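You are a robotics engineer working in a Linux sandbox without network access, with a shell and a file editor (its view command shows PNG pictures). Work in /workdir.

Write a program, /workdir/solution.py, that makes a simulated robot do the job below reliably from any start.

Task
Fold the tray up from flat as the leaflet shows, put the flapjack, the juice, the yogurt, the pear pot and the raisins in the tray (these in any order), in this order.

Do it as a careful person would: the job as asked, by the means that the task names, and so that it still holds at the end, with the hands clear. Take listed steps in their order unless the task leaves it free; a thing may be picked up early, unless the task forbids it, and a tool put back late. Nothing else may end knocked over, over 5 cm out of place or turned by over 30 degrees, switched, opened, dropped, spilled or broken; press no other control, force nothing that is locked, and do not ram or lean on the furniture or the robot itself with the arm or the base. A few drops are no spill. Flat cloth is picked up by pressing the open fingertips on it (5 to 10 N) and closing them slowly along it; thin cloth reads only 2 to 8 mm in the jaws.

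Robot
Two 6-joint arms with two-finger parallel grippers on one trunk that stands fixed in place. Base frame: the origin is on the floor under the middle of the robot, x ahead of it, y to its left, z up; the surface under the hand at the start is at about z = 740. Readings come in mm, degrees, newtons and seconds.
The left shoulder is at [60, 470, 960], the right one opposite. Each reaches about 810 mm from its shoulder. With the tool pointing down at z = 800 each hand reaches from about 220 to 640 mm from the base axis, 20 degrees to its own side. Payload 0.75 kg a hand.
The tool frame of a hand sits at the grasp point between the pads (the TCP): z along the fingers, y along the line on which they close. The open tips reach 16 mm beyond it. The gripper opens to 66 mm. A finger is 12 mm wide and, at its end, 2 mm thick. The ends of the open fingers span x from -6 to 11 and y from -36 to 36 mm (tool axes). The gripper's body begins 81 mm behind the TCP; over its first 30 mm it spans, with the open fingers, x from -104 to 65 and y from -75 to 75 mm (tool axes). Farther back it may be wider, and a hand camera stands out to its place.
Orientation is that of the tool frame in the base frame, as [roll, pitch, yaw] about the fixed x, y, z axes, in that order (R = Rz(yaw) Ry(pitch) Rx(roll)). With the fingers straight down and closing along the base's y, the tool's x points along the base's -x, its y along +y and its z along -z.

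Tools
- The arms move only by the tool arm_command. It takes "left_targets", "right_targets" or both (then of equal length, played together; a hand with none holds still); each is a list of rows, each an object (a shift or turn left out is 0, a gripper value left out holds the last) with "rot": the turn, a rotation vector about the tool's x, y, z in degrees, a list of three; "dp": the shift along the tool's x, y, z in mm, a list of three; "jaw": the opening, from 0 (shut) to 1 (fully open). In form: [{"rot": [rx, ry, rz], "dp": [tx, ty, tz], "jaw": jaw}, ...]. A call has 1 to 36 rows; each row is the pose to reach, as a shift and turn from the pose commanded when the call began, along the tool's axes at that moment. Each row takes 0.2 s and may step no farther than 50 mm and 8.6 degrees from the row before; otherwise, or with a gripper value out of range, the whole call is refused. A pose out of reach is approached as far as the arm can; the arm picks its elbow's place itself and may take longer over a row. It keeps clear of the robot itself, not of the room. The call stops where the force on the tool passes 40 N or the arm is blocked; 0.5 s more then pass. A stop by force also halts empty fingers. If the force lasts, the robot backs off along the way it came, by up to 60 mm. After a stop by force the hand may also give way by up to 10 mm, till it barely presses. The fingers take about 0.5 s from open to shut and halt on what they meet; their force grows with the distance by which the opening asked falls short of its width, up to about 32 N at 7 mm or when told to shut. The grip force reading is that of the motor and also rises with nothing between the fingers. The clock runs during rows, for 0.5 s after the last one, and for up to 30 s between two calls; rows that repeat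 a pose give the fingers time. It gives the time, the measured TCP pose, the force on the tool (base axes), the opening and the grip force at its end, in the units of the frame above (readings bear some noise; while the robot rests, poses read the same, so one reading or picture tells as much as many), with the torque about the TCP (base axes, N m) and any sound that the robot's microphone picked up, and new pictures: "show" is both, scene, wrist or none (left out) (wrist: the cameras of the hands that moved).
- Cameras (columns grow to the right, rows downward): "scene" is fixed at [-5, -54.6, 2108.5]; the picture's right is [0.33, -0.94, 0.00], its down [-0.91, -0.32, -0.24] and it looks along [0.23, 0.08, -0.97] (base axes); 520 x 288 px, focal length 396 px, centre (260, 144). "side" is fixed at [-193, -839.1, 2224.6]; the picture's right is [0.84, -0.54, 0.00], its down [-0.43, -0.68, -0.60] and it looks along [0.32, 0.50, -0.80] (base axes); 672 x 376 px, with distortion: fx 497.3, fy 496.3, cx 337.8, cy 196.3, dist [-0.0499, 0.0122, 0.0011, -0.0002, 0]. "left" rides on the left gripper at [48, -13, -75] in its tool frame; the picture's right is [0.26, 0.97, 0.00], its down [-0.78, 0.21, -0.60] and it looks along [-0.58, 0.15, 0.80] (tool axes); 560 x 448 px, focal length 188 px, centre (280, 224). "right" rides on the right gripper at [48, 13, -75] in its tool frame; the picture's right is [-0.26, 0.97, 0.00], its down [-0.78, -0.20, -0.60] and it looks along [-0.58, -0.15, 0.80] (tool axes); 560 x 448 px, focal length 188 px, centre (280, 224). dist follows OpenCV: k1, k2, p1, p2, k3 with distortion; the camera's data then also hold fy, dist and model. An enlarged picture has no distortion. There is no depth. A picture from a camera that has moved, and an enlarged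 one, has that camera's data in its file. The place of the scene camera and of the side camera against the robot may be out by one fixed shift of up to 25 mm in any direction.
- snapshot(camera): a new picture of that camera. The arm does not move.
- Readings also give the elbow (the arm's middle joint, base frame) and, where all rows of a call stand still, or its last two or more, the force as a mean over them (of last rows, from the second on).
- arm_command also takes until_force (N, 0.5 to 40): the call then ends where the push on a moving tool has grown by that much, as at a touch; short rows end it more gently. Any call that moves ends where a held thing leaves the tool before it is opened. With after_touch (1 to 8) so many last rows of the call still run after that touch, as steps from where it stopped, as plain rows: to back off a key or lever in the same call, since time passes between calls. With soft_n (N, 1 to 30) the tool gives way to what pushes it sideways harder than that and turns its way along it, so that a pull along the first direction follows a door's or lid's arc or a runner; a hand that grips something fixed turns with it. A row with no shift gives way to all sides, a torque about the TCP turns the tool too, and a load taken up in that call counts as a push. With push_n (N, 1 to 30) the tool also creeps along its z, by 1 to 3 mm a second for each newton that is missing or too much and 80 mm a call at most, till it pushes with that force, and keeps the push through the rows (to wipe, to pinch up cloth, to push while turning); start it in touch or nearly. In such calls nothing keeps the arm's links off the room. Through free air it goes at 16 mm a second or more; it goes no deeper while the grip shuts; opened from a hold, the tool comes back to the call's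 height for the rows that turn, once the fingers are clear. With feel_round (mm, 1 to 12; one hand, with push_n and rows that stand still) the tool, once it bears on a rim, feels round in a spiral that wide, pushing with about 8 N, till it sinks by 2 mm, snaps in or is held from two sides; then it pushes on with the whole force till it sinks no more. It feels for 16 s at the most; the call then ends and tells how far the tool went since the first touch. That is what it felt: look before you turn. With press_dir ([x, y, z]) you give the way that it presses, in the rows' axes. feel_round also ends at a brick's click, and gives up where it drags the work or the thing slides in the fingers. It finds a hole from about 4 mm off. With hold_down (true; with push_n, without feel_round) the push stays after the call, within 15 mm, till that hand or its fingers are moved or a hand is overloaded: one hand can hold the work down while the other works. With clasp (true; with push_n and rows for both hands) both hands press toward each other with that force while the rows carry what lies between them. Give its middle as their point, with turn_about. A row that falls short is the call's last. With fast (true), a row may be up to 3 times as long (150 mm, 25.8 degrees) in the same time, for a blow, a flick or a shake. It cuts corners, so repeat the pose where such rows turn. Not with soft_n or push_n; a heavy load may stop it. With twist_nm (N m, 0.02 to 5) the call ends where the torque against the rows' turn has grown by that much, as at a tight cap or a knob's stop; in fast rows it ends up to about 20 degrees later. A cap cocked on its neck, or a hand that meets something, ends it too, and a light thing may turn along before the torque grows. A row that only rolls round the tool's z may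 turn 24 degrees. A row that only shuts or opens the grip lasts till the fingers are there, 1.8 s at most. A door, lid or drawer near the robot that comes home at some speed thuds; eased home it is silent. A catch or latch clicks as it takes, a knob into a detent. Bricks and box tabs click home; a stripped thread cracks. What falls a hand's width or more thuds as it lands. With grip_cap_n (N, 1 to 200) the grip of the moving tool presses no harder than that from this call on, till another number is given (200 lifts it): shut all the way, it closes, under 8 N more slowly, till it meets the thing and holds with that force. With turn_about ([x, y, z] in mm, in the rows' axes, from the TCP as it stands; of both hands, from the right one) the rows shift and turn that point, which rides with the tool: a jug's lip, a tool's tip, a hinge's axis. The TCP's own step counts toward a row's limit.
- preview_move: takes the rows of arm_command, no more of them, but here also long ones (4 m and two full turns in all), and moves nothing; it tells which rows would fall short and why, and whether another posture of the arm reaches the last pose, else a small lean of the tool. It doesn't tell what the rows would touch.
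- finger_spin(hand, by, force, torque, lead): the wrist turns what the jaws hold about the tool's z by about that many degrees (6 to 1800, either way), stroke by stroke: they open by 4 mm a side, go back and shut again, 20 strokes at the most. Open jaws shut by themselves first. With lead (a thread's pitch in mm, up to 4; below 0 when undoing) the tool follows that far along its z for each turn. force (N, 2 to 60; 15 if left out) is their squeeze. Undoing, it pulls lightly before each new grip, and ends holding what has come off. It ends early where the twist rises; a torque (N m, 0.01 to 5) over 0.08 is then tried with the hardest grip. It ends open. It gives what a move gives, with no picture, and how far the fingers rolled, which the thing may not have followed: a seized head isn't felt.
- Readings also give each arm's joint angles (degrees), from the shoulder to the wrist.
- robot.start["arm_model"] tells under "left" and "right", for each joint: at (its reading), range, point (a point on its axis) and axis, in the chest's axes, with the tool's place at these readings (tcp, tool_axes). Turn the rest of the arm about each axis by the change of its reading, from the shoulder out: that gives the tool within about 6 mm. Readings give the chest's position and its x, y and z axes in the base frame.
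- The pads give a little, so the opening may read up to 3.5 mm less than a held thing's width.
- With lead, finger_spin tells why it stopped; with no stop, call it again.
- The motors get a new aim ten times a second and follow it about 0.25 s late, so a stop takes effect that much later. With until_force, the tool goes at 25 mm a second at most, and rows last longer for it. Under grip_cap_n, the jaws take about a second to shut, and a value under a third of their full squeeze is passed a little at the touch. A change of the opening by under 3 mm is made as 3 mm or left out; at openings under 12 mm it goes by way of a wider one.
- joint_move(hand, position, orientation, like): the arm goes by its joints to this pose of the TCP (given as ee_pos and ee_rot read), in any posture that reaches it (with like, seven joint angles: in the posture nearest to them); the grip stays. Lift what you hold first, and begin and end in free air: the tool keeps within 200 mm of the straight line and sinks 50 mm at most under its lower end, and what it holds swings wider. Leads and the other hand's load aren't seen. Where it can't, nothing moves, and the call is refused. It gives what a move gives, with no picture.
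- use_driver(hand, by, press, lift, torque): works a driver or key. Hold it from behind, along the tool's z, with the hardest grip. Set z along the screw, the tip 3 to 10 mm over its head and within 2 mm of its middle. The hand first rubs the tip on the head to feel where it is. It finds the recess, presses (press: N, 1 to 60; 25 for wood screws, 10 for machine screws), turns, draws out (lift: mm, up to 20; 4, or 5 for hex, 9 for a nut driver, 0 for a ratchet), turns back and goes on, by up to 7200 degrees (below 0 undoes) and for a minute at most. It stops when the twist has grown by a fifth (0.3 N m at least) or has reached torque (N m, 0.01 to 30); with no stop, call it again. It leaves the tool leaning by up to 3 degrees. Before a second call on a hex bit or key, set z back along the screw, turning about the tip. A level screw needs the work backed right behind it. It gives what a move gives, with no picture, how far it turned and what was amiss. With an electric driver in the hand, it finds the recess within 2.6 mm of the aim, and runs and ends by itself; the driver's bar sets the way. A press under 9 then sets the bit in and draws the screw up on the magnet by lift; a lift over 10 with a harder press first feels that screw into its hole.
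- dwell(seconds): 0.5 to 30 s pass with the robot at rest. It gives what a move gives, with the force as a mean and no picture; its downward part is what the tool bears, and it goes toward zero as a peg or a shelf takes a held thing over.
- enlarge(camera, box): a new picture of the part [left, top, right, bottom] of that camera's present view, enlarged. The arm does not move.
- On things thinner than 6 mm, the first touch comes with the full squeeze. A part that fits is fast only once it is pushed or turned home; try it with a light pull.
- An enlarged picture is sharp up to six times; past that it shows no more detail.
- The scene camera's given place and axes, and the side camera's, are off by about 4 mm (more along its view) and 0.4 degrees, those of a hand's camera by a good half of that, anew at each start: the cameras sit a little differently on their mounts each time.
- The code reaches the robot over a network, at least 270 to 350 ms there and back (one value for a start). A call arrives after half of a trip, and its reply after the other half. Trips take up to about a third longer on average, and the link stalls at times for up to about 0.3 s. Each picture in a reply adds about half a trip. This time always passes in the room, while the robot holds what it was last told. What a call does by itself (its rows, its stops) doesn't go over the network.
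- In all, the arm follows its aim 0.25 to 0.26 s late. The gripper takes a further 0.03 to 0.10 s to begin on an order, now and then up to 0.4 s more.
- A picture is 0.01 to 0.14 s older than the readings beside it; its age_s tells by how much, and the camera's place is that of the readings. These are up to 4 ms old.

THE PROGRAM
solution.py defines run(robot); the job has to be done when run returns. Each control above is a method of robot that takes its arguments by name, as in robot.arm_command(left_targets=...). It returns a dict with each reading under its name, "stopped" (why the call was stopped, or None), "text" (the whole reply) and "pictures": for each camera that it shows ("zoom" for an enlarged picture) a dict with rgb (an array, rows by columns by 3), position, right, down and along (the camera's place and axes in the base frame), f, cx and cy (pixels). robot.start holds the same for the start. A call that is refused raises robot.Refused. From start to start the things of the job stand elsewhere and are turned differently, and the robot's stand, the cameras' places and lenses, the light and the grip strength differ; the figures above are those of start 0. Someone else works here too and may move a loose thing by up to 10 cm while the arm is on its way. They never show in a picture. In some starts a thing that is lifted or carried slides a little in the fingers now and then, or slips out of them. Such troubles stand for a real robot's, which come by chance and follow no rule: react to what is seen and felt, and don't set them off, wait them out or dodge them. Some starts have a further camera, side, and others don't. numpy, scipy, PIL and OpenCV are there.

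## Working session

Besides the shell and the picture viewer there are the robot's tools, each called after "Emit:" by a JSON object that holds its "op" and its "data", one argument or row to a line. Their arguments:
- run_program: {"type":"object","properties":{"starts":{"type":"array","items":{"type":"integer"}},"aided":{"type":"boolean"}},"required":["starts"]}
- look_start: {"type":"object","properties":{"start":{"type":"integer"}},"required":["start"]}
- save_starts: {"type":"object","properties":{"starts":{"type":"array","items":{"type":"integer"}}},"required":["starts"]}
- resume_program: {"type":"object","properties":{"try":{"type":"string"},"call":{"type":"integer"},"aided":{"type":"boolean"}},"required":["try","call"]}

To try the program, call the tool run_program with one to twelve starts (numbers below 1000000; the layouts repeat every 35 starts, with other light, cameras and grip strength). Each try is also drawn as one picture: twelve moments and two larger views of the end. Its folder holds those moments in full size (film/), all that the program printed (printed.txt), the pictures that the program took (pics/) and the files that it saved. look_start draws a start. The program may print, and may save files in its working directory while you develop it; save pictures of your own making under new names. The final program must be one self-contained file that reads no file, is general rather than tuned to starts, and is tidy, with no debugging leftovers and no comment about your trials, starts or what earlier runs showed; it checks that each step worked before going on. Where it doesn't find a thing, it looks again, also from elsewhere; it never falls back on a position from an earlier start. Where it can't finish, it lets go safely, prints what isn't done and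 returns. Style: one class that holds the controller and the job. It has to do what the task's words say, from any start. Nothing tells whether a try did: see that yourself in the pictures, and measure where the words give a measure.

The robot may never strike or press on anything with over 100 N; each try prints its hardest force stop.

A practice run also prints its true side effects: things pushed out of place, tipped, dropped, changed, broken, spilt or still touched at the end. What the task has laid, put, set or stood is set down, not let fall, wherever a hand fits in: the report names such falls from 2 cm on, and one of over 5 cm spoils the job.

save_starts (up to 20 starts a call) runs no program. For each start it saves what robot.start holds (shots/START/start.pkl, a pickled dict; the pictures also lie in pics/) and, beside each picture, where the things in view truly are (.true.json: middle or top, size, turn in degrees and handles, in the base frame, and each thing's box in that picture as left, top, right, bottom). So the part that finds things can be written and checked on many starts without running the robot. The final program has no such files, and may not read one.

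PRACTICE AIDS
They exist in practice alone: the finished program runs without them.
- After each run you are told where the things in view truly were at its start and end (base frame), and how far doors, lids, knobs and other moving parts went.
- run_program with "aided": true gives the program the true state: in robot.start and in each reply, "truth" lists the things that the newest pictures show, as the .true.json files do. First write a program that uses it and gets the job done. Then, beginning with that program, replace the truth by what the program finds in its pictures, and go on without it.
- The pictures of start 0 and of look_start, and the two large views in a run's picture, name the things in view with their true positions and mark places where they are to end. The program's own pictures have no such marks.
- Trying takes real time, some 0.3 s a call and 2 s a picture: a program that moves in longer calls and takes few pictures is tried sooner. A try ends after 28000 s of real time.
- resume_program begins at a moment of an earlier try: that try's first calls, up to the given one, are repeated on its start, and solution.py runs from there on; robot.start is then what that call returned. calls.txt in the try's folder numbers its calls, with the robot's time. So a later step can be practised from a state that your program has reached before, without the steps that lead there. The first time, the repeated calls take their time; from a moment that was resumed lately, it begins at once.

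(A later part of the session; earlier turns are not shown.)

```bash
cd /workdir && cat src/e_fold.py
```

```text
    # ---------------------------------------------------------------- folding the tray

    def spot(self, hand, x, y, z):
        """A point of the tray frame, with x counted toward the hand's own end."""
        return self.tray.centre + self.way(hand, x, y, z)

    def way(self, hand, x, y, z):
        return about_z(self.tray.yaw) @ [SIDE[hand] * x, y, z]

    def stance(self, hand, lean_x=0.0, lean_y=0.0, camera=0.0):
        """The tool leaning toward the hand's own end and toward Y, its camera at that bearing."""
        return axes(-self.way(hand, tan(lean_x), tan(lean_y), 1), self.way(hand, cos(camera), sin(camera), 0))

    def holds_down(self, hand, x, y):
        return self.arms[hand].push[2] < -10 and np.linalg.norm(self.tip(hand) - self.spot(hand, x, y, 3)) < 16

    def hold_down(self, hand, x, y):
        """Presses the tray's floor on the table, leaning away from the other end, and slides a strayed tray back."""
        R, home = self.stance(hand, 25, 0, 180), np.r_[self.working_pose()[:2], TABLE] - self.tray.centre
        self.rise(hand)
        self.jump(hand, self.spot(hand, x + 35, y, 170), R)
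        self.move(hand, goal(self.spot(hand, x, y, 60), R, 24), goal(self.spot(hand, x, y, 14)), free=True)
        self.move(hand, goal(self.spot(hand, x, y, 5)), goal(push=-19 * UP), step=3)
        if np.linalg.norm(home) > 32:
            self.move(hand, goal(push=14 * (0.5 * unit(home) - UP)), goal(self.aimed(hand) + home), step=10)
            self.move(hand, goal(self.tip(hand), push=-19 * UP))
            self.tray.centre = self.tray.centre + home

    def stand_by(self, hand):
        """Brings the hand to its place above its end of the tray, from where its camera sees it."""
        self.rise(hand)
        self.jump(hand, self.spot(hand, 150, 0, 225), self.stance(hand, 15, 0, -90))

    def inspect(self, hand):
        """Looks at the hand's end of the tray from three sides, and at foods that do not show where they were."""
        self.rise(hand)
        views = []
        for lean in (-28, 25):
            with self.attempt():
                self.jump(hand, self.spot(hand, 250, 3.2 * lean, 190), self.stance(hand, 35, lean))
                views.append(self.look(hand))
        self.stand_by(hand)
        views.append(self.look(hand))
        self.measure_folds(hand, views)
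        for name, food in list(self.foods.items()):
            if not any(shows(view, name, food) for view in views):
                self.recognise(name, views)

    def measure_folds(self, hand, views):
        """Finds the tray's pose and the angles at the hand's end: the states that explain the views best, refined."""
        creases = [("wall", 1), ("ear", hand, 1), ("wall", -1), ("ear", hand, -1)] + [(crease, hand) for crease, *_ in FLAP]

        def scene(x):
            parts = placed(tray_shape({**self.tray.folds, **dict(zip(creases, x[3:]))}), *x[:3])
            return [(view, parts) for view in views]

        def score(x):
            return sum(agreement(view, "tray", parts) - 6 * unevenness(view, parts) for view, parts in scene(x))

        def settle(pose):
            x = np.r_[pose, [self.tray.folds.get(crease, 0) for crease in creases]]
            for _ in range(2):
                for i, states in ((7, END_STATES), (3, SIDE_STATES), (5, SIDE_STATES)):
                    x = max((np.r_[x[:i], state, x[i + len(state):]] for state in states), key=score)
                x = climb(score, x, np.r_[4, 4, 1, np.zeros(7)])
            return x
        old = self.tray_pose()
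        strayed, _ = search(views[-1], "tray", tray_shape(self.tray.folds), old[:2], 130, old[2] + np.arange(-40, 41, 4), 5)
        rough = max(settle(old), settle(strayed), key=score)
        x, _, quality = fit("tray", scene, rough, np.r_[10, 10, 3, 8, 4, 8, 4, 8, 4, 4], (8, 6, 4, 3))
        self.note_folds(hand, creases, x, quality)
        if quality < 0.3:
            raise Setback("the tray does not look as it should")
        self.set_tray(x[:3])
        self.tray.folds.update(zip(creases, np.clip(x, rough - 20, rough + 20)[3:]))

    def peel(self, hand, pivot, edge, y, rise, tool_rise):
        """Lifts a flat panel by the friction of one pad on its edge, far enough to leave it raised."""
        out, R = self.way(hand, 1, 0, 0), self.stance(hand, 3.5, 0, -90)
        self.steer(hand, R, out)
        self.move(hand, goal(self.spot(hand, edge + 8, y, 100), R, OPENING), goal(self.spot(hand, edge + 8, y, 14)), free=True)
        self.move(hand, goal(self.spot(hand, edge + 6, y, 0)), goal(push=-6 * UP),
                  goal(self.spot(hand, edge, y, 0), push=-6 * UP - 4 * out), goal(push=-5 * UP - 7 * out), goal(), step=3)
        self.note("peel in", hand)
        axis, hinge = np.cross(out, UP), self.spot(hand, pivot, y, 1.4)
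        arc = [goal(hinge + turn(a * axis) @ ((edge - pivot) * out - 1.5 * UP), turn(a * tool_rise / rise * axis) @ R,
                    push=-6 * turn(a * axis) @ out) for a in np.linspace(0, rise, 13)]
        self.move(hand, *arc)
        self.note("peel up", hand)
        self.move(hand, goal(push=np.zeros(3)), goal(self.aimed(hand) + 20 * out + 15 * UP), goal(self.aimed(hand) + 20 * out + 60 * UP))

    def lift_ear(self, hand, s):
        self.peel(hand, 110, 182.5, 97 * s, 45, 30)

    def lift_flap(self, hand):
        self.peel(hand, 169.7, 224.5, 0, 65, 18)

    def start_wall(self, hand, s):
        """Pinches the raised ear across its edges and turns it, and the wall with it, about the wall's crease."""
        R = self.stance(hand, camera=-2.5 * s)
        self.steer(hand)
        self.move(hand, goal(self.spot(hand, 150, 101.5 * s, 70), R, OPENING), goal(self.spot(hand, 150, 101.5 * s, 30)), free=True)
        self.move(hand, goal(self.spot(hand, 150, 101.5 * s, 4.5)), goal(jaw=0), goal(), goal(), step=6)
        self.note("pinch", hand)
        hinge, grip = self.spot(hand, 150, 76.5 * s, 1.4), self.aimed(hand)
        axis = np.cross(self.way(hand, 0, s, 0), UP)
        arc = [goal(hinge + turn(a * axis) @ (grip - hinge), turn(a * axis) @ R) for a in np.linspace(0, 50, 16)]
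        self.move(hand, *arc[1:])
        self.note("turned", hand)
        self.move(hand, goal(jaw=56), goal(), *arc[14:5:-1], goal(arc[6][0] + 70 * UP))

    def raise_wall(self, hand, s):
        """Pushes the wall upright, straightens its ear, which would block it, and folds it well over."""
        def behind(a):
            r, below = (53.3, 12) if a < 80 else (41, 0)
            y, z = 76.5 + r * cos(a) + 1.5 * sin(a), 1.4 + r * sin(a) - 1.5 * cos(a)
            return goal(self.spot(hand, 92, s * (y - below / 6), max(z - below, 5)),
                        push=self.way(hand, 0, -s * sin(a), min(cos(a), 0)) * np.interp(a, [90, 140], [0, 6]))
        R, start = self.stance(hand, 18, 8 * s), self.tray.folds["wall", s]
        self.steer(hand, R, self.way(hand, 0, s, 0))
        outside = 76.5 + 53.3 * cos(start) + 13
        self.move(hand, goal(self.spot(hand, 92, s * outside, 85), R, OPENING),
                  goal(self.spot(hand, 92, s * outside, max(53.3 * sin(start) - 14, 6))), free=True)
        self.note("behind", hand)
        self.move(hand, *map(behind, np.arange(start, 88, 8)), behind(88), step=15)
        self.note("upright", hand)
        fork = [goal(self.spot(hand, 95, s * np.interp(a, [0, 60], [80, 84]), 41), self.stance(hand, 12, 0, s * a)) for a in (20, 60, 100)]
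        self.move(hand, *fork)
        self.note("fork", hand)
        self.move(hand, *fork[1::-1], goal(behind(88)[0], self.stance(hand, 18, 12 * s)))
        self.move(hand, *map(behind, np.linspace(96, 150, 8)), step=15)
        self.note("over", hand)
        self.wait(10)
        self.move(hand, *map(behind, np.linspace(140, 60, 9)), goal(self.spot(hand, 110, s * 110, 110)), step=15)

    def fold_ear(self, hand, s):
        """Sweeps the ear of a standing wall far enough round that it stays across the tray.

        The pad pushes low and rises on the way, which keeps the ear's corner from digging into the flap.
        """
        def beside(a):
            return goal(self.spot(hand, 110 + 52 * cos(a), s * (80 - 52 * sin(a)), np.interp(a, [5, 100], [14, 36])))
        R = self.stance(hand, 20, 3 * s)
        self.steer(hand, R, self.way(hand, 0, s, 0))
        self.move(hand, goal(beside(-55)[0] + 85 * UP, R, OPENING), beside(-55), free=True)
        self.move(hand, *map(beside, np.linspace(-38, 130, 15)), until_force=24)
        self.note("ear over", hand)
        self.wait(2)
        self.move(hand, *map(beside, np.linspace(120, 55, 6)), goal(beside(55)[0] + 75 * UP))

    def raise_end(self, hand):
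        """Curls the end flap up with one fingertip, gets under its outer wall and pushes that upright."""
        def around(pivot, r, a):
            return goal(self.spot(hand, pivot + r * cos(a), 0, 1.4 + r * sin(a)))
        R = self.stance(hand, 27, 0, -90)
        self.steer(hand, R, self.way(hand, 1, 0, 0))
        self.move(hand, goal(self.spot(hand, 238, 0, 70), R, OPENING), goal(self.spot(hand, 238, 0, 12)), free=True)
        self.move(hand, goal(self.spot(hand, 234, 0, 5)), goal(self.spot(hand, 220, 0, 5)), step=8)
        self.note("under", hand)
        self.move(hand, *(around(170, r, a) for r, a in zip(np.linspace(48, 36, 10), np.linspace(12, 100, 10))))
        self.note("curled", hand)
        self.move(hand, around(170, 30, 60), around(170, 18, 25), step=10)
        self.note("low", hand)
        self.move(hand, *(around(113.2, r, a) for r, a in ((66, 5), (58, 9), (50, 15), (44, 24))), step=8)
        self.note("under2", hand)
        self.move(hand, *(around(115, 41, a) for a in np.linspace(32, 96, 9)))
        self.note("end up", hand)
        self.wait(5)
        self.move(hand, *(around(115, 41, a) for a in np.linspace(85, 35, 6)), goal(self.spot(hand, 200, 0, 45)),
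                  goal(self.spot(hand, 215, 0, 140)))

    def roll_end(self, hand):
        """One fingertip rolls the inner wall over the ears and draws it down, while the other backs the outer wall."""
        def inner_tip(x, z, lean, opening=OPENING):
            R = self.stance(hand, lean, 0, -90)
            return goal(self.spot(hand, x + opening / 2 * cos(lean), 0, z - opening / 2 * sin(lean)), R, opening)
        self.steer(hand)
        self.move(hand, inner_tip(205, 125, 50), inner_tip(195, 72, 50), free=True)
        self.move(hand, inner_tip(160, 76, 50), inner_tip(135, 88, 50), inner_tip(110, 95, 50), step=15)
        self.squeeze(hand, *(inner_tip(*place) for place in ROLL), step=7, angle=4)
        self.note("low", hand)

    def set_tabs(self, hand):
        """Pinches the rolled wall shut and bears down on it; gives the height of the floor, on which the fingers end."""
        self.squeeze(hand, goal(self.spot(hand, 109.8, 0, 12), jaw=0), goal(), goal())
        self.note("pinched", hand)
        if self.reply[hand + "_grip_width"] > 11:
            self.squeeze(hand, goal(self.tip(hand), jaw=0, push=8 * UP), goal(), goal(push=np.zeros(3)))
            self.note("eased", hand)
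        if self.reply[hand + "_grip_width"] > 11:
            raise Setback(f"the {hand} inner wall does not close")
        self.squeeze(hand, goal(self.tip(hand), push=-26 * UP), goal(), goal())
        self.note("down", hand)
        self.squeeze(hand, goal(self.spot(hand, 109.8, 0, 4), push=-22 * UP), *[goal()] * 4, grip_cap_n=10)
        self.note("floor", hand)
        floor = self.tip(hand)[2]
        self.move(hand, goal(self.tip(hand), push=-3 * UP), goal(jaw=36), goal(), goal(push=np.zeros(3)),
                  goal(self.spot(hand, 109, 0, 85)), grip_cap_n=200)
        return floor

    def press_top(self, hand):
        """Presses on the rolled wall so that its tabs go right down into their slots; gives the height of its top."""
        self.move(hand, goal(self.spot(hand, 109, 0, 85), self.stance(hand), OPENING), goal(self.spot(hand, 109, 0, 68)), free=True)
        self.move(hand, goal(self.spot(hand, 109, 0, 57)), goal(push=-20 * UP), *[goal()] * 6, step=3)
        self.note("pressed", hand)
        top = self.tip(hand)[2]
        self.move(hand, goal(push=np.zeros(3)), goal(self.spot(hand, 109, 0, 100)))
        return top

    def squeeze(self, hand, *way, step=4, **options):
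        """A move with closing jaws. The robot breaks it off when card yields, so it is taken up again."""
        for _ in range(4):
            try:
                return self.move(hand, *way, step=step, **options)
            except Setback:
                if "left the tool" not in (self.reply["stopped"] or ""):
                    raise
                self.move(OTHER[hand], goal(push=-19 * UP))
                way = way[np.argmin([np.inf if tip is None else np.linalg.norm(tip - self.tip(hand)) for tip, *_ in way]):]

    def next_fold(self):
        """The step that the leaflet asks for next: where the tray is held down, the method and its arguments."""
        def angle(*crease):
            return self.tray.folds.get(crease, 0)
        for s in (1, -1):
            if angle("wall", s) < 70:
                step = self.raise_wall if angle("wall", s) > 12 else self.start_wall if angle("ear", "right", s) > 8 else self.lift_ear
                return (5, -20 * s), step, ("right", s)
        ends = [hand for hand in SIDE if hand not in self.tray.locked]
        for hand, s in product(ends, (1, -1)):
            if angle("ear", hand, s) < 50:
                return (5, 20) if hand == "right" else (30, 0), self.fold_ear, (hand, s)
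        hand = ends[-1]
        step = self.lock_end if angle("outer", hand) > 25 else self.raise_end if angle("top", hand) + angle("inner", hand) > 12 else self.lift_flap
        return (30, 0), step, (hand,)

    def lock_end(self, hand):
        """Rolls an end and locks it. It counts as locked if it stays shut and its tabs have clicked or sit deep."""
        self.heard = ""
        self.roll_end(hand)
        floor = self.set_tabs(hand)
        self.inspect(hand)
        if self.tray.folds["outer", hand] > 80:
            height = self.press_top(hand) - floor
            print("HEIGHT", height, self.heard.count("click"))
            if self.heard.count("click") > 1 or height < 53.3:
                self.tray.locked.add(hand)

    def fold_tray(self):
        """One hand holds the tray down; the other does the next step and looks what has come of it."""
        tries, seen = Counter(), False
        for hand in SIDE:
            self.rest(hand)
        while len(self.tray.locked) < 2:
            place, step, arguments = self.next_fold()
            hand = arguments[0]
            tries[step, arguments] += 1
            if tries[step, arguments] > 9:
                raise Setback(f"a fold does not succeed ({step.__name__.replace('_', ' ')}, {hand} hand)")
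            self.clear_room(self.work_room(self.working_pose()))
            with self.attempt():
                if not self.holds_down(OTHER[hand], *place):
                    self.stand_by(hand)
                    self.hold_down(OTHER[hand], *place)
                elif seen:
                    print("STEP", step.__name__, arguments)
                    step(*arguments)
            seen = False
            with self.attempt():
                self.inspect(hand)
                seen = True
        self.tray.folds = dict.fromkeys(self.tray.folds, 90)
        for hand in SIDE:
            self.stand_by(hand)
```

```bash
cd /workdir && cat src/a_head.py src/c_motion.py
```

```text
"""Folds the roll-end tray up from its flat blank and packs the five foods into it.

Lengths are in mm, angles in degrees, forces in N. The tray frame has its origin on the table
under the middle of the tray's floor, X along the tray to the robot's right and Y away from it.
"""
from collections import Counter
from contextlib import contextmanager
from functools import lru_cache
from itertools import product
from types import SimpleNamespace

import cv2
import numpy as np
from scipy.ndimage import map_coordinates
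from scipy.optimize import least_squares
from scipy.spatial.transform import Rotation

TABLE = 740.0
UP = np.array([0.0, 0.0, 1.0])
SIDE = {"right": 1, "left": -1}
OTHER = {"right": "left", "left": "right"}

# The blank: an ear's outline, and the end flap's panels with their length and half widths.
EAR = [(0, 2.7), (69, 2.7), (72.5, 6.5), (72.5, 35), (48, 47.2), (0, 51.3)]
FLAP = [("outer", 53.2, 77.8, 77.8), ("top", 6.7, 73.7, 73.7), ("inner", 51.4, 73.7, 71.0)]

# The angles at which a side (wall, ear) and an end (outer wall, top, inner wall) may come to rest.
SIDE_STATES = [(0, 0), (0, 18), (0, 38), (22, 14), (45, 0), (65, -15), (86, -45), (86, -15), (86, 8), (86, 30), (86, 84)]
END_STATES = [(0, 0, 0), (0, 16, 5), (0, 30, 15), (0, 40, 40), (25, 20, 10), (50, 16, 8), (50, 45, 35), (55, 45, 70), (90, 90, 90)]

# The way of the fingertip that rolls an inner wall in: X, height, the tool's lean and its opening.
ROLL = [(90, 92, 50, 66), (75, 82, 50, 66), (68, 68, 44, 66), (67, 54, 33, 59),
        (69, 42, 22, 52), (74, 30, 12, 44), (82, 20, 4, 36), (88, 11, 0, 30)]

# The foods, lowest first: hue (middle, half range) and least tint, size, height at which they are
# held, grip force and the turns by which they can topple; the round ones with (radius, height) profiles.
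FOODS = {
    "flapjack": SimpleNamespace(hue=(122, 24), tint=0.22, size=(80, 36, 22), grip=17, squeeze=4,
                                falls=[(90, 0, 0)], profile=None),
    "pear pot": SimpleNamespace(hue=(-110, 22), tint=0.45, size=(56, 56, 48), grip=42, squeeze=7,
                                falls=[(80, 0, 0), (180, 0, 0)], profile=[[(19, 0), (28, 48)]]),
    "raisins": SimpleNamespace(hue=(50, 22), tint=0.28, size=(52, 24, 72), grip=58, squeeze=6,
                               falls=[(90, 0, 0), (0, 90, 0)], profile=None),
    "yogurt": SimpleNamespace(hue=(0, 25), tint=0.25, size=(42, 42, 86), grip=47, squeeze=7,
                              falls=[(90, 0, 0)], profile=[[(20, 0), (21, 48), (12, 74)], [(15, 75), (15, 86)]]),
    "juice": SimpleNamespace(hue=(-60, 18), tint=0.7, size=(48, 38, 105), grip=88, squeeze=8,
                             falls=[(90, 0, 0), (0, 90, 0)], profile=None),
}
# Ways to hold a food: the jaws' play, the fingertips' place behind and beside the usual one, and the cost.
HOLDS = [(24, 0, 0, 0), (12, 8, 0, 30), (12, 8, 11, 55), (12, 8, -11, 55), (10, 6, 19, 85), (10, 6, -19, 85)]

# The chroma of white, counted from the table's.
WHITE = np.array([0.05, 0.18])

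# The room that the hands need for folding, as (low, high) corners in the tray frame.
WORK_ROOM = [((-262, -200, 0), (262, 200, 200)), ((-380, -30, 30), (380, 30, 200)), ((-380, -70, 100), (380, 110, 200))]
WALLS = [((-114, s * 77 - 2, 0), (114, s * 77 + 2, 57)) for s in (1, -1)] + \
        [((s * 110 - 5, -79, 0), (s * 110 + 5, 79, 57)) for s in (1, -1)]
PLATE = ((-100, -660, TABLE), (172, 660, 835))
LEAFLET_LEAN = 30

# The arms: joint ranges, stiffness (N m per degree), and the lag that friction and weight cause.
RANGE = np.array([[-175, 175], [-104, 70], [2, 178], [-175, 175], [-105, 126], [-175, 175]], float)
STIFFNESS = np.array([3.5, 4.6, 4.0, 0.7, 0.65, 0.6])
LAG = np.array([0.18, 1.03, 0.48, 0.15, 0.3, 0.15])
SAG = np.array([0.0, 1.0, 0.3, 0.0, 0.0, 0.0])
LEAST_TURN = np.array([0.08, 0.08, 0.1, 0.2, 0.2, 0.4])
OPENING = 66.0
TIPS = np.array([2.5, 0.0, 16.0])
SIGHT = np.array([-0.15, 0.0, 0.99])
SAFE_HEIGHT = 160


class Setback(Exception):
    """A step did not work out."""


def sin(a):
    return np.sin(np.radians(a))


def cos(a):
    return np.cos(np.radians(a))


def tan(a):
    return np.tan(np.radians(a))


def bearing(v):
    return float(np.degrees(np.arctan2(v[1], v[0])))


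def wrap(a, period=360.0):
    return (a + period / 2) % period - period / 2


def unit(v):
    return np.asarray(v, float) / np.linalg.norm(v)


def turn(vector):
    return Rotation.from_rotvec(vector, degrees=True).as_matrix()


def turn_vector(R):
    return Rotation.from_matrix(R).as_rotvec(degrees=True)


def about_y(a):
    return np.array([[cos(a), 0, sin(a)], [0, 1, 0], [-sin(a), 0, cos(a)]])


def about_z(a):
    return np.array([[cos(a), -sin(a), 0], [sin(a), cos(a), 0], [0, 0, 1]])


def axes(z, x):
    """The tool orientation with the fingers along z and the camera's side toward x."""
    z = unit(z)
    x = unit(np.asarray(x, float) - z * np.dot(x, z))
    return np.column_stack([x, np.cross(z, x), z])


def orientations(leans):
    """The tool pointing down, or leaning every way by these angles, at every roll; each with its lean."""
    return [(lean, axes([tan(lean) * cos(heading), tan(lean) * sin(heading), -1], [cos(roll), sin(roll), 0]))
            for lean, heading in [(0, 0)] + [(lean, heading) for lean in leans for heading in range(0, 360, 45)]
            for roll in range(0, 360, 30)]


def forward(hand, q):
    """TCP position and orientation at joint angles q."""
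    s = SIDE[hand]
    R = about_z(s * q[0]) @ about_y(q[1])
    p = np.array([60.0, -470.0 * s, 960.0]) + R @ [59.6, 0, 300]
    R = R @ about_y(q[2])
    p = p + 300 * R[:, 2]
    R = R @ about_z(s * q[3]) @ about_y(q[4]) @ about_z(s * q[5])
    return p + 200 * R[:, 2], R


def inverse(hand, p, R):
    """Joint angles, elbow up, for a TCP pose; None where the arm is too short."""
    s = SIDE[hand]
    wrist = p - 200 * R[:, 2] - [60.0, -470.0 * s, 960.0]
    upper, lower, reach = np.hypot(59.6, 300), 300.0, np.linalg.norm(wrist)
    if not 60 < reach < upper + lower:
        return None
    q1 = bearing(wrist)
    slope = bearing((wrist[2], np.hypot(wrist[0], wrist[1])))
    shoulder = np.degrees(np.arccos((upper**2 + reach**2 - lower**2) / (2 * upper * reach)))
    elbow = np.degrees(np.arccos((lower**2 + reach**2 - upper**2) / (2 * lower * reach)))
    q2 = slope - shoulder - bearing((300, 59.6))
    q3 = slope + elbow - q2
    M = (about_z(q1) @ about_y(q2 + q3)).T @ R
    q5 = np.degrees(np.arccos(np.clip(M[2, 2], -1, 1)))
    return np.array([s * q1, q2, q3, s * bearing(M[:, 2]), q5, s * bearing((-M[2, 0], M[2, 1]))])


def jacobian(hand, q):
    """TCP shift (m) and turn (rad) for one radian of each joint."""
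    p, R = forward(hand, q)
    moved = [forward(hand, q + 0.01 * step) for step in np.eye(6)]
    return np.array([np.r_[(a - p) / 1000 / np.radians(0.01), turn_vector(A @ R.T) / 0.01] for a, A in moved]).T


def digging(hand, tip, R, direction):
    """How much of the friction on fingertips that slide this way the soft arm turns into more pressure."""
    J = jacobian(hand, inverse(hand, tip - R @ TIPS, R))[:3]
    give = (J / STIFFNESS) @ J.T
    return max(give[2] @ unit(direction) / give[2, 2], 0)


def rest_place(hand):
    return np.array([340, -440 * SIDE[hand], TABLE + 250])


def goal(tip=None, R=None, jaw=None, push=None):
    """A waypoint: place of the steered point, orientation, opening, force. None keeps the last."""
    return tip, R, jaw, push


class TrayPacker:
    def __init__(self, robot):
        self.robot = robot
        self.reply = robot.start
        self.arms = {}
        for hand in SIDE:
            camera, (p, R) = camera_of(robot.start["pictures"][hand]), self.read_pose(hand)
            self.arms[hand] = SimpleNamespace(
                offsets=np.zeros(6), mount_error=np.zeros(6), bias=-SAG, point=TIPS, jaw=self.reply[hand + "_grip_width"],
                mount=R.T @ (camera.position - p), mount_axes=R.T @ camera.axes)
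            self.resync(hand)
        self.chroma = {camera: table_chroma(robot.start["pictures"][camera]) for camera in ("scene", *SIDE)}
        self.heard = ""
        self.tray = SimpleNamespace(centre=None, yaw=None, folds={}, locked=set())
        self.foods = {}
        self.tried = Counter()
        self.packed = set()
        self.trouble = None

    @contextmanager
    def attempt(self):
        """Lets a step fail without ending the job, and keeps the reason."""
        try:
            yield
        except (Setback, self.robot.Refused) as setback:
            print("SETBACK", setback)
            self.trouble = str(setback)

    # ---------------------------------------------------------------- moving the arms

    def read_pose(self, hand):
        return (np.array(self.reply[hand + "_ee_pos"], float),
                Rotation.from_euler("xyz", self.reply[hand + "_ee_rot"], degrees=True).as_matrix())

    def read_joints(self, hand):
        q = inverse(hand, *self.read_pose(hand))
        return np.delete(self.reply[hand + "_joint angles"], 2) if q is None else q

    def true_pose(self, hand):
        return forward(hand, self.read_joints(hand) + self.arms[hand].offsets)

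    def tip(self, hand):
        """Where the steered point of the hand is."""
        p, R = self.true_pose(hand)
        return p + R @ self.arms[hand].point

    def resync(self, hand, commanded=None):
        arm = self.arms[hand]
        arm.commanded = commanded or self.read_pose(hand)
        arm.aim = self.true_pose(hand)
        arm.joints = self.read_joints(hand)
        arm.heading = np.zeros(6)
        arm.push = np.zeros(3)

    def solve(self, hand, p, R, margin=2.0):
        """The joint readings at which the TCP truly has this pose; None where out of range."""
        q = inverse(hand, p, R)
        if q is None:
            return None
        q = q - self.arms[hand].offsets
        return q if np.all(q > RANGE[:, 0] + margin) and np.all(q < RANGE[:, 1] - margin) else None

    def jump(self, hand, tip, R):
        """Joint move through free air, which also settles what pose is commanded."""
        q = self.solve(hand, tip - R @ TIPS, R)
        if q is None:
            raise Setback(f"the {hand} hand cannot reach {np.round(tip)}")
        p, R = forward(hand, q)
        self.reply = self.robot.joint_move(
            hand=hand, position=p.tolist(), like=np.insert(q, 2, 0.0).tolist(),
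            orientation=Rotation.from_matrix(R).as_euler("xyz", degrees=True).tolist())
        self.resync(hand, None if self.reply["stopped"] else (p, R))
        if self.reply["stopped"]:
            raise Setback(f"the {hand} arm was stopped: {self.reply['stopped']}")

    def trace(self, hand, goals, step, angle):
        """Cuts the way through the goals into rows of TCP pose, opening and force."""
        arm = self.arms[hand]
        now = (arm.aim[0] + arm.aim[1] @ arm.point, arm.aim[1], arm.jaw, arm.push)
        rows = []
        for wanted in goals:
            then = [old if new is None else np.asarray(new, float) for old, new in zip(now, wanted)]
            spin = turn_vector(then[1] @ now[1].T)
            n = int(np.ceil(max(np.linalg.norm(then[0] - now[0]) / step, np.linalg.norm(spin) / angle,
                                np.linalg.norm(then[3] - now[3]) / 5, 1) - 1e-6))
            for u in np.arange(1, n + 1) / n:
                tip, jaw, push = (now[i] + u * (then[i] - now[i]) for i in (0, 2, 3))
                R = turn(u * spin) @ now[1]
                rows.append((tip - R @ arm.point, R, float(jaw), push))
            now = then
        return rows

    def lead(self, hand, rows, free):
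        """The poses to command so that the soft, sticky joints follow the rows with their force."""
        arm = self.arms[hand]
        joints, heading = self.read_joints(hand) if free else arm.joints, arm.heading
        commands = []
        for p, R, jaw, push in rows:
            q = self.solve(hand, p, R)
            if q is None:
                raise Setback(f"the {hand} hand cannot reach {np.round(p)}")
            if push.any():
                q = q + jacobian(hand, q).T @ np.r_[push, np.cross(R @ arm.point, push) / 1000] / STIFFNESS
            change = q - joints
            turning = (change * heading > 0) | (np.abs(change) > LEAST_TURN)
            heading, joints = np.where(turning, np.sign(change), heading), np.where(turning, q, joints)
            commands.append((*forward(hand, joints + arm.bias + LAG * heading), jaw))
        return commands, joints, heading

    def send(self, commands, **options):
        """Plays the commanded poses of one or both hands in rows and calls of the allowed size."""
        last = {hand: (*self.arms[hand].commanded, self.arms[hand].jaw) for hand in commands}
        rows = []
        for i in range(max(map(len, commands.values()))):
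            ahead = {hand: poses[min(i, len(poses) - 1)] for hand, poses in commands.items()}
            spins = {hand: turn_vector(ahead[hand][1] @ last[hand][1].T) for hand in ahead}
            n = int(np.ceil(max(max(np.linalg.norm(ahead[hand][0] - last[hand][0]) / 48,
                                    np.linalg.norm(spins[hand]) / 8.4, 1) for hand in ahead)))
            for u in np.arange(1, n + 1) / n:
                rows.append({hand: (p + u * (ahead[hand][0] - p), turn(u * spins[hand]) @ R,
                                    jaw + u * (ahead[hand][2] - jaw)) for hand, (p, R, jaw) in last.items()})
            last = ahead
        for first in range(0, len(rows), 36):
            batch, targets = rows[first:first + 36], {}
            for hand in commands:
                p0, R0 = self.arms[hand].commanded
                targets[hand + "_targets"] = [
                    {"dp": (R0.T @ (p - p0)).tolist(), "rot": turn_vector(R0.T @ R).tolist(),
                     "jaw": float(np.clip(jaw / OPENING, 0, 1))} for p, R, jaw in (row[hand] for row in batch)]
            self.reply = self.robot.arm_command(**targets, **options)
            self.heard += self.reply["text"]
            for hand in commands:
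                self.arms[hand].commanded, self.arms[hand].jaw = batch[-1][hand][:2], batch[-1][hand][2]
            if self.reply["stopped"] or "out of reach" in self.reply["text"]:
                return False
        return True

    def move_together(self, goals, free=False, step=30.0, angle=6.0, **options):
        """Moves hands through their goals. In free air the miss at the end trims later moves."""
        rows = {hand: self.trace(hand, way, step, angle) for hand, way in goals.items()}
        plans = {hand: self.lead(hand, rows[hand], free) for hand in rows}
        if not self.send({hand: plan[0] for hand, plan in plans.items()}, **options):
            for hand in SIDE if self.reply["stopped"] else rows:
                self.resync(hand)
            raise Setback(f"a move ended early: {self.reply['stopped'] or 'out of reach'}")
        for hand, (_, joints, heading) in plans.items():
            arm = self.arms[hand]
            arm.aim, arm.push, arm.joints, arm.heading = rows[hand][-1][:2], rows[hand][-1][3], joints, heading
            if free:
                arm.joints = self.read_joints(hand)
                arm.bias = arm.bias + 0.5 * np.clip(joints - arm.joints, -1, 1) * (heading != 0)

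    def move(self, hand, *goals, **options):
        self.move_together({hand: goals}, **options)

    def steer(self, hand, R=None, toward=None, opening=OPENING):
        """Makes goals refer to the fingertip on the side `toward`, else to the point between the tips."""
        self.arms[hand].point = TIPS if R is None else TIPS + [0, np.sign(R[:, 1] @ toward) * opening / 2, 0]

    def aimed(self, hand):
        arm = self.arms[hand]
        return arm.aim[0] + arm.aim[1] @ arm.point

    def grip(self, hand, opening, force=200):
        """Moves only the fingers and gives the width at which they come to rest."""
        self.arms[hand].jaw = opening
        for _ in range(3):
            self.reply = self.robot.arm_command(**{hand + "_targets": [{"jaw": opening / OPENING}] * 3}, grip_cap_n=force)
            if self.reply["stopped"]:
                for each in SIDE:
                    self.resync(each)
            if opening or self.reply[hand + "_finger_force"] > 0.85 * force:
                break
        return self.reply[hand + "_grip_width"]

    def wait(self, seconds):
        self.reply = self.robot.dwell(seconds=seconds)
```

```bash
cd /workdir && cat src/b_shapes.py
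```

```text
# ---------------------------------------------------------------- shapes, as lists of convex parts


def slab(origin, u, v, corners):
    """A piece of card whose corners are given along the unit vectors u and v."""
    face = origin + np.array(corners, float) @ [u, v]
    normal = 1.4 * np.cross(u, v)
    return np.vstack([face + normal, face - normal])


def tray_shape(folds):
    """The tray's panels for these crease angles; a crease that is not named lies flat."""
    X, Y, base = np.eye(3)[0], np.eye(3)[1], 1.4 * UP
    parts = [slab(base, X, Y, [(x, y) for x in (-113.2, 113.2) for y in (-76.5, 76.5)])]
    for s in (1, -1):
        a = folds.get(("wall", s), 0)
        foot, up, inward = base + 76.5 * s * Y, s * cos(a) * Y + sin(a) * UP, cos(a) * UP - s * sin(a) * Y
        parts.append(slab(foot, X, up, [(x, y) for x in (-110, 110) for y in (0, 53.3)]))
        for hand, e in SIDE.items():
            a = folds.get(("ear", hand, s), 0)
            parts.append(slab(foot + 110 * e * X, e * cos(a) * X + sin(a) * inward, up, EAR))
    for hand, e in SIDE.items():
        foot, a = base + 113.2 * e * X, 0
        for crease, length, near, far in FLAP:
            a += folds.get((crease, hand), 0)
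            along = e * cos(a) * X + sin(a) * UP
            parts.append(slab(foot, along, Y, [(0, -near), (0, near), (length, far), (length, -far)]))
            foot = foot + length * along
    return parts


def box(low, high):
    return np.array([[x, y, z] for x in (low[0], high[0]) for y in (low[1], high[1]) for z in (low[2], high[2])], float)


def edge_points(corners, spacing):
    """Points along the edges of a box."""
    return np.vstack([np.linspace(corners[i], corners[j], 2 + int(np.linalg.norm(corners[j] - corners[i]) / spacing))
                      for i in range(8) for j in range(i) if i ^ j in (1, 2, 4)])


def food_shape(name):
    """The upright food about its middle."""
    food = FOODS[name]
    half = np.array(food.size) / 2
    if food.profile:
        return [np.array([[r * cos(a), r * sin(a), z - half[2]] for r, z in part for a in range(0, 360, 18)])
                for part in food.profile]
    return [np.vstack([box(bevel - half, half - bevel) for bevel in 2.5 * (1 - np.eye(3))])]


def food_points(name):
    """Points over the surface of the upright food, about its middle."""
    half = np.array(FOODS[name].size) / 2
    return np.vstack(food_shape(name)) if FOODS[name].profile else edge_points(box(-half, half), 10)


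def upright(food):
    return food.R[2, 2] > 0.9


def placed(parts, x, y, yaw):
    return [part @ about_z(yaw).T + [x, y, TABLE] for part in parts]


def block(low, high, position=np.zeros(3), R=np.eye(3), radius=0.0):
    """An obstacle: a box in the given frame, its edges along z rounded."""
    low, high = np.array(low, float), np.array(high, float)
    return position + R @ (low + high) / 2, R, (high - low) / 2 - [radius, radius, 0], radius


def distance(points, blocks):
    least = np.inf
    for centre, R, half, radius in blocks:
        beyond = np.maximum(np.abs((points - centre) @ R) - half, 0)
        least = min(least, np.hypot(np.maximum(np.hypot(beyond[:, 0], beyond[:, 1]) - radius, 0), beyond[:, 2]).min())
    return least


# ---------------------------------------------------------------- pictures


def chroma_and_light(rgb):
    log = np.log(cv2.GaussianBlur(rgb.astype(np.float32), (0, 0), 0.6) + 6)
    return log[..., ::2] - log[..., 1:2], log.mean(2)


def table_chroma(picture):
    """The green table's chroma as this camera renders it: the least red of what lies in the table's place."""
    chroma, light = chroma_and_light(picture["rgb"])
    pixels = project(camera_of(picture), np.array([[x, y, TABLE] for x in range(210, 600, 10) for y in range(-550, 550, 10)]))
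    samples = np.column_stack([sample(chroma[..., i], pixels) for i in (0, 1)])[sample(light, pixels) > 4.2]
    return np.median(samples[samples[:, 0] < np.percentile(samples[:, 0], 30)], axis=0)


def colours(rgb, table):
    """Per-pixel masks of the table, the card and the foods, given the table's chroma roughly."""
    chroma, light = chroma_and_light(rgb)
    lit = (light[::3, ::3] > 4.2) & (light[::3, ::3] < 5.4)
    samples, level = chroma[::3, ::3][lit], 4.95
    for radius in (0.1, 0.08, 0.06, 0.06):
        near = np.linalg.norm(samples - table, axis=1) < radius
        if near.sum() > 200:
            table, level = np.median(samples[near], axis=0), np.median(light[::3, ::3][lit][near])
    chroma, light = chroma - table, light - level
    red, blue = np.moveaxis(chroma - WHITE, 2, 0)
    overexposed = (rgb[..., 0] > 240) & (blue < -0.55)
    red = np.where(overexposed, np.maximum(red, -0.5 * blue), red)
    tint, hue = np.hypot(red, blue), np.degrees(np.arctan2(blue, red))
    brown, cold = chroma @ [1, 0.33], chroma[..., 1]
    masks = {"table": np.clip((0.2 - np.hypot(1.1 * brown, 0.8 * cold)) / 0.13, 0, 1) * (light > -1.5),
             "tray": (brown > 0.12) & (cold < 0.18 - 0.6 * brown) & (light > -1.5)}
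    for name, food in FOODS.items():
        off = np.abs(wrap(hue - food.hue[0])) - food.hue[1]
        sure = cv2.medianBlur(np.uint8((off < 0) & (tint > food.tint) & (light > -1.7)), 3)
        masks[name] = np.maximum(sure, 0.5 * ((off < 8) | (tint < 0.25)) * (light > -0.7) * (masks["table"] < 0.3))
    return {name: mask.astype(np.float32) for name, mask in masks.items()}


def disc(diameter):
    return cv2.getStructuringElement(cv2.MORPH_ELLIPSE, (diameter, diameter))


def single_out(view, name, tray):
    """The view with the food's pale and shiny parts added to it, and with all but other foods counted as table."""
    card = view.masks["tray"] * cv2.dilate(fill(view.open.shape, [project(view, part) for part in tray]), disc(9))
    sure = np.uint8(view.masks[name] > 0.7)
    others = cv2.dilate(np.uint8(np.max([view.masks[other] for other in FOODS if other != name], 0) > 0.7), disc(5))
    others = cv2.morphologyEx(others, cv2.MORPH_CLOSE, disc(9))
    beside = cv2.distanceTransform(1 - sure, cv2.DIST_L2, 5) < max(15, 0.5 * np.sqrt(sure.sum()))
    likely = (view.masks[name] > 0.3) & (card == 0) & (others == 0) & beside
    body = cv2.morphologyEx(sure | likely, cv2.MORPH_CLOSE, disc(9)).astype(np.float32)
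    ground = np.max([view.masks["table"], card, 0.7 * view.open * (1 - others)], 0)
    return SimpleNamespace(**{**vars(view), "masks": {name: body, "table": ground * (1 - body)}})


def camera_of(picture):
    return SimpleNamespace(position=np.array(picture["position"]), f=picture["f"], centre=np.array([picture["cx"], picture["cy"]]) - 0.5,
                           axes=np.column_stack([picture["right"], picture["down"], picture["along"]]))


def project(view, points):
    """Pixel places of points, which must lie in front of the camera."""
    local = (points - view.position) @ view.axes
    return view.centre + view.f * local[..., :2] / np.maximum(local[..., 2:], 8)


def sample(image, pixels):
    return map_coordinates(image, [pixels[..., 1], pixels[..., 0]], order=1)


def paint(image, pixels, value):
    cv2.fillConvexPoly(image, cv2.convexHull((np.clip(pixels, -2e4, 2e4) * 16).astype(np.int32)), value, shift=4)


def fill(size, outlines):
    """The mask covered by the convex hulls of these pixel sets."""
    mask = np.zeros(size, np.uint8)
    for pixels in outlines:
        paint(mask, pixels, 1)
    return mask


def agreement(view, name, parts):
    """By how many pixels the thing's own colour outweighs the table's inside its silhouette."""
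    evidence = view.masks[name] - view.masks["table"]
    return cv2.sumElems(cv2.bitwise_and(evidence, evidence, mask=fill(evidence.shape, [project(view, p) for p in parts])))[0]


def unevenness(view, parts):
    """How much the card's brightness varies within the panels as they would be seen; a true panel is evenly lit."""
    labels = np.zeros(view.open.shape, np.uint8)
    order = sorted(parts, key=lambda part: (part[:, 2].max() > TABLE + 20, -np.linalg.norm(part.mean(0) - view.position)))
    for label, part in enumerate(order, 1):
        paint(labels, project(view, part), label)
    labels = labels.flat[view.card]
    return np.sum(view.shades ** 2) - np.sum(np.bincount(labels, view.shades) ** 2 / np.maximum(np.bincount(labels), 1))


def climb(score, x, steps):
    """Steps the numbers up and down for as long as their score rises."""
    moves, best = np.diag(steps)[steps > 0], score(x)
    for scale in (1, 1, 1, 0.5, 0.5, 0.25):
        for move in scale * np.vstack([moves, -moves]):
            while (tried := score(x + move)) > best:
                x, best = x + move, tried
    return x


def search(view, name, shape, middle, radius, yaws, cell):
    """Slides a shape's silhouette over the table; gives its best pose and how well that matches (up to 1)."""
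    def shadow(part):
        return view.position[:2] + (part - view.position)[:, :2] * ((view.position[2] - TABLE) / (view.position[2] - part[:, 2:]))
    shadows = [[(shadow(part) - middle) / cell for part in placed(shape, *middle, yaw)] for yaw in yaws]
    corners = np.vstack([np.vstack(parts) for parts in shadows])
    low, high, steps = np.floor(corners.min(0)) - 7, np.ceil(corners.max(0)) + 7, int(radius / cell)
    grid = np.stack(np.meshgrid(*(np.arange(a - steps, b + steps + 1) for a, b in zip(low, high))), -1) * cell + middle
    evidence = sample(view.masks[name] - view.masks["table"], project(view, np.dstack([grid, np.full(grid.shape[:2], TABLE)])))
    best = (-1, None)
    for yaw, parts in zip(yaws, shadows):
        inside = fill((high - low + 1).astype(int)[::-1], [part - low for part in parts])
        around = cv2.dilate(inside, np.ones((13, 13), np.uint8)) - inside
        template = (inside / inside.sum() - around / around.sum()).astype(np.float32) / 2
        _, score, _, at = cv2.minMaxLoc(cv2.matchTemplate(evidence, template, cv2.TM_CCORR))
        if score > best[0]:
            best = (score, np.r_[middle + (np.array(at) - steps) * cell, yaw])
    return best[1], best[0]


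def match_outline(view, name, parts, reach):
    """Pairs points of the silhouette with the nearest place where the thing's colour ends on the table."""
    pixels = [project(view, part) for part in parts]
    size = view.masks[name].shape
    first, second, share, normals, offset = [], [], [], [], 0
    for uv in pixels:
        hull = cv2.convexHull(uv.astype(np.float32), returnPoints=False)[:, 0]
        for a, b in zip(hull, np.roll(hull, -1)):
            side = uv[b] - uv[a]
            n = min(int(np.linalg.norm(side) / 4) + 1, 150)
            first += [offset + a] * n
            second += [offset + b] * n
            share += list((np.arange(n) + 0.5) / n)
            normals += [np.array([side[1], -side[0]]) / (np.linalg.norm(side) + 1e-9)] * n
        offset += len(uv)
    first, second, share, normals = np.array(first), np.array(second), np.array(share)[:, None], np.array(normals)
    vertices = np.vstack(parts)
    uv = project(view, vertices[first] * (1 - share) + vertices[second] * share)
    keep = (sample(view.open, uv) > 0.5) & (sample(fill(size, pixels), uv + 2 * normals) == 0)
    along = np.arange(-reach - 4, reach + 4.1, 0.5)
    lines = uv[keep, None] + along[:, None] * normals[keep, None]
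    inside, outside = sample(view.masks[name], lines), sample(view.masks["table"], lines)
    at = np.arange(8, len(along) - 8)
    step = outside[:, at + 2] - outside[:, at - 2]
    clean = np.minimum(np.maximum(inside[:, at - 4], inside[:, at - 8]), np.minimum(outside[:, at + 4], outside[:, at + 8]))
    score = (clean > 0.6) * step * np.exp(-(along[at] / reach) ** 2 / 2)
    best, found = at[score.argmax(1)], score.max(1) > 0.25
    window = np.take_along_axis(outside, best[:, None] + np.arange(-4, 5), 1)
    shift = along[best] + 2.25 - 0.5 * np.minimum(window / (window[:, -1:] + 1e-6), 1).sum(1)
    first, second, share, normals, uv = (a[keep][found] for a in (first, second, share, normals, uv))
    return SimpleNamespace(first=first, second=second, share=share, normals=normals,
                           pixels=uv + shift[found, None] * normals, sought=int(keep.sum()))


def misses(view, parts, pairs):
    """How far, in pixels, the silhouette's points lie outside the edges they are paired with."""
    vertices = np.vstack(parts)
    uv = project(view, vertices[pairs.first] * (1 - pairs.share) + vertices[pairs.second] * pairs.share)
    return np.sum((uv - pairs.pixels) * pairs.normals, 1)


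def adjust(scene, pairs, x, start, spread, tolerance):
    """The numbers near `start` for which the views and parts made by `scene` fit their pairs, and the misses."""
    def residuals(y):
        return np.concatenate([misses(*seen, paired) + y[-1] for seen, paired in zip(scene(y[:-1]), pairs)]
                              + [(y[:-1] - start) / spread, 3 * y[-1:]])
    result = least_squares(residuals, np.r_[x, 0], loss="cauchy", f_scale=tolerance, x_scale=np.r_[spread, 1], max_nfev=15)
    return result.x[:-1], np.abs(result.fun[:-len(result.x)])


def fit(name, scene, start, spread, reaches, guess=None):
    """Pairs and adjusts in turn; gives the numbers, the pairs and the share of the visible outline that matches."""
    x = start if guess is None else guess
    for reach in reaches:
        pairs = [match_outline(view, name, parts, reach) for view, parts in scene(x)]
        x, errors = adjust(scene, pairs, x, start, spread, max(0.7, reach / 5))
    return x, pairs, np.sum(errors < 1.5) / max(sum(paired.sought for paired in pairs), 20)


def on_level(view, pixel, z):
    """The point at height z that this pixel shows, and the sine of the angle at which it is looked down on."""
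    ray = unit(view.axes @ np.r_[(pixel - view.centre) / view.f, 1])
    return view.position + ray * (z - view.position[2]) / min(ray[2], -0.01), -ray[2]


def sightings(view, name, tray):
    """Where the food could be, judging by the patches of its colour: each with a score up to 1."""
    view, food, found = single_out(view, name, tray), FOODS[name], []
    _, _, stats, middles = cv2.connectedComponentsWithStats(np.uint8(view.masks[name]))
    for area, middle in sorted(zip(stats[1:, 4], middles[1:]), key=lambda patch: -patch[0])[:4]:
        point, steepness = on_level(view, middle, TABLE + food.size[2] / 2)
        if area < 40 or steepness < 0.4 or not (150 < point[0] < 830 and abs(point[1]) < 780):
            continue
        for tilt in [np.eye(3)] + [turn(axis) for axis in food.falls]:
            shape = [part @ tilt.T for part in food_shape(name)]
            height = -np.vstack(shape)[:, 2].min()
            shape = [part + height * UP for part in shape]
            yaws = [0] if food.profile and abs(tilt[2, 2]) > 0.9 else range(0, 360 if food.profile else 180, 12)
            rough, score = search(view, name, shape, point[:2], 45, yaws, 2)
            if score > 0.4:
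                pose, _, quality = fit(name, lambda x: [(view, placed(shape, *x))], rough, np.array([8, 8, 10]), (5, 3))
                found.append(SimpleNamespace(position=np.r_[pose[:2], TABLE + height], R=about_z(pose[2]) @ tilt,
                                             score=(score + quality) / 2, range=np.linalg.norm(point - view.position) / steepness))
    return found


def shows(view, name, food, share=0.2):
    """Whether the food's colour fills this share of the place where it should appear."""
    inside = fill(view.open.shape, [project(view, food.position + part @ food.R.T) for part in food_shape(name)]) * view.open
    return np.sum(inside * (view.masks[name] > 0.7)) > max(share * inside.sum(), 60)


def moved_camera(view, position, axes):
    return SimpleNamespace(**{**vars(view), "position": position, "axes": axes})


def finger(side, opening):
    """The corners of one finger in the tool frame."""
    return np.array([[2.5 + x * half, side * (opening / 2 + y * thick), z] for x in (-1, 1) for y in (0, 1)
                     for z, half, thick in ((16, 6, 2), (-36, 21, 25), (-62, 22, 32))])


@lru_cache(None)
def hand_points(hand, opening):
    """Points over the surface of the gripper, in the tool frame."""
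    blocks = [box((-20, -76, -100), (20, 76, -75)), box((-25, -30, -200), (25, 30, -100)),
              box((-104, -22, -150), (-60, 22, -105)), box((40, 0, -100), (65, 26 * SIDE[hand], -72))]
    points = [edge_points(corners, 20) for corners in blocks]
    for side in (1, -1):
        for edge in finger(side, opening).reshape(4, 3, 3):
            points += [np.linspace(edge[0], edge[1], 10), np.linspace(edge[1], edge[2], 3)]
    return np.unique(np.vstack(points), axis=0)
```

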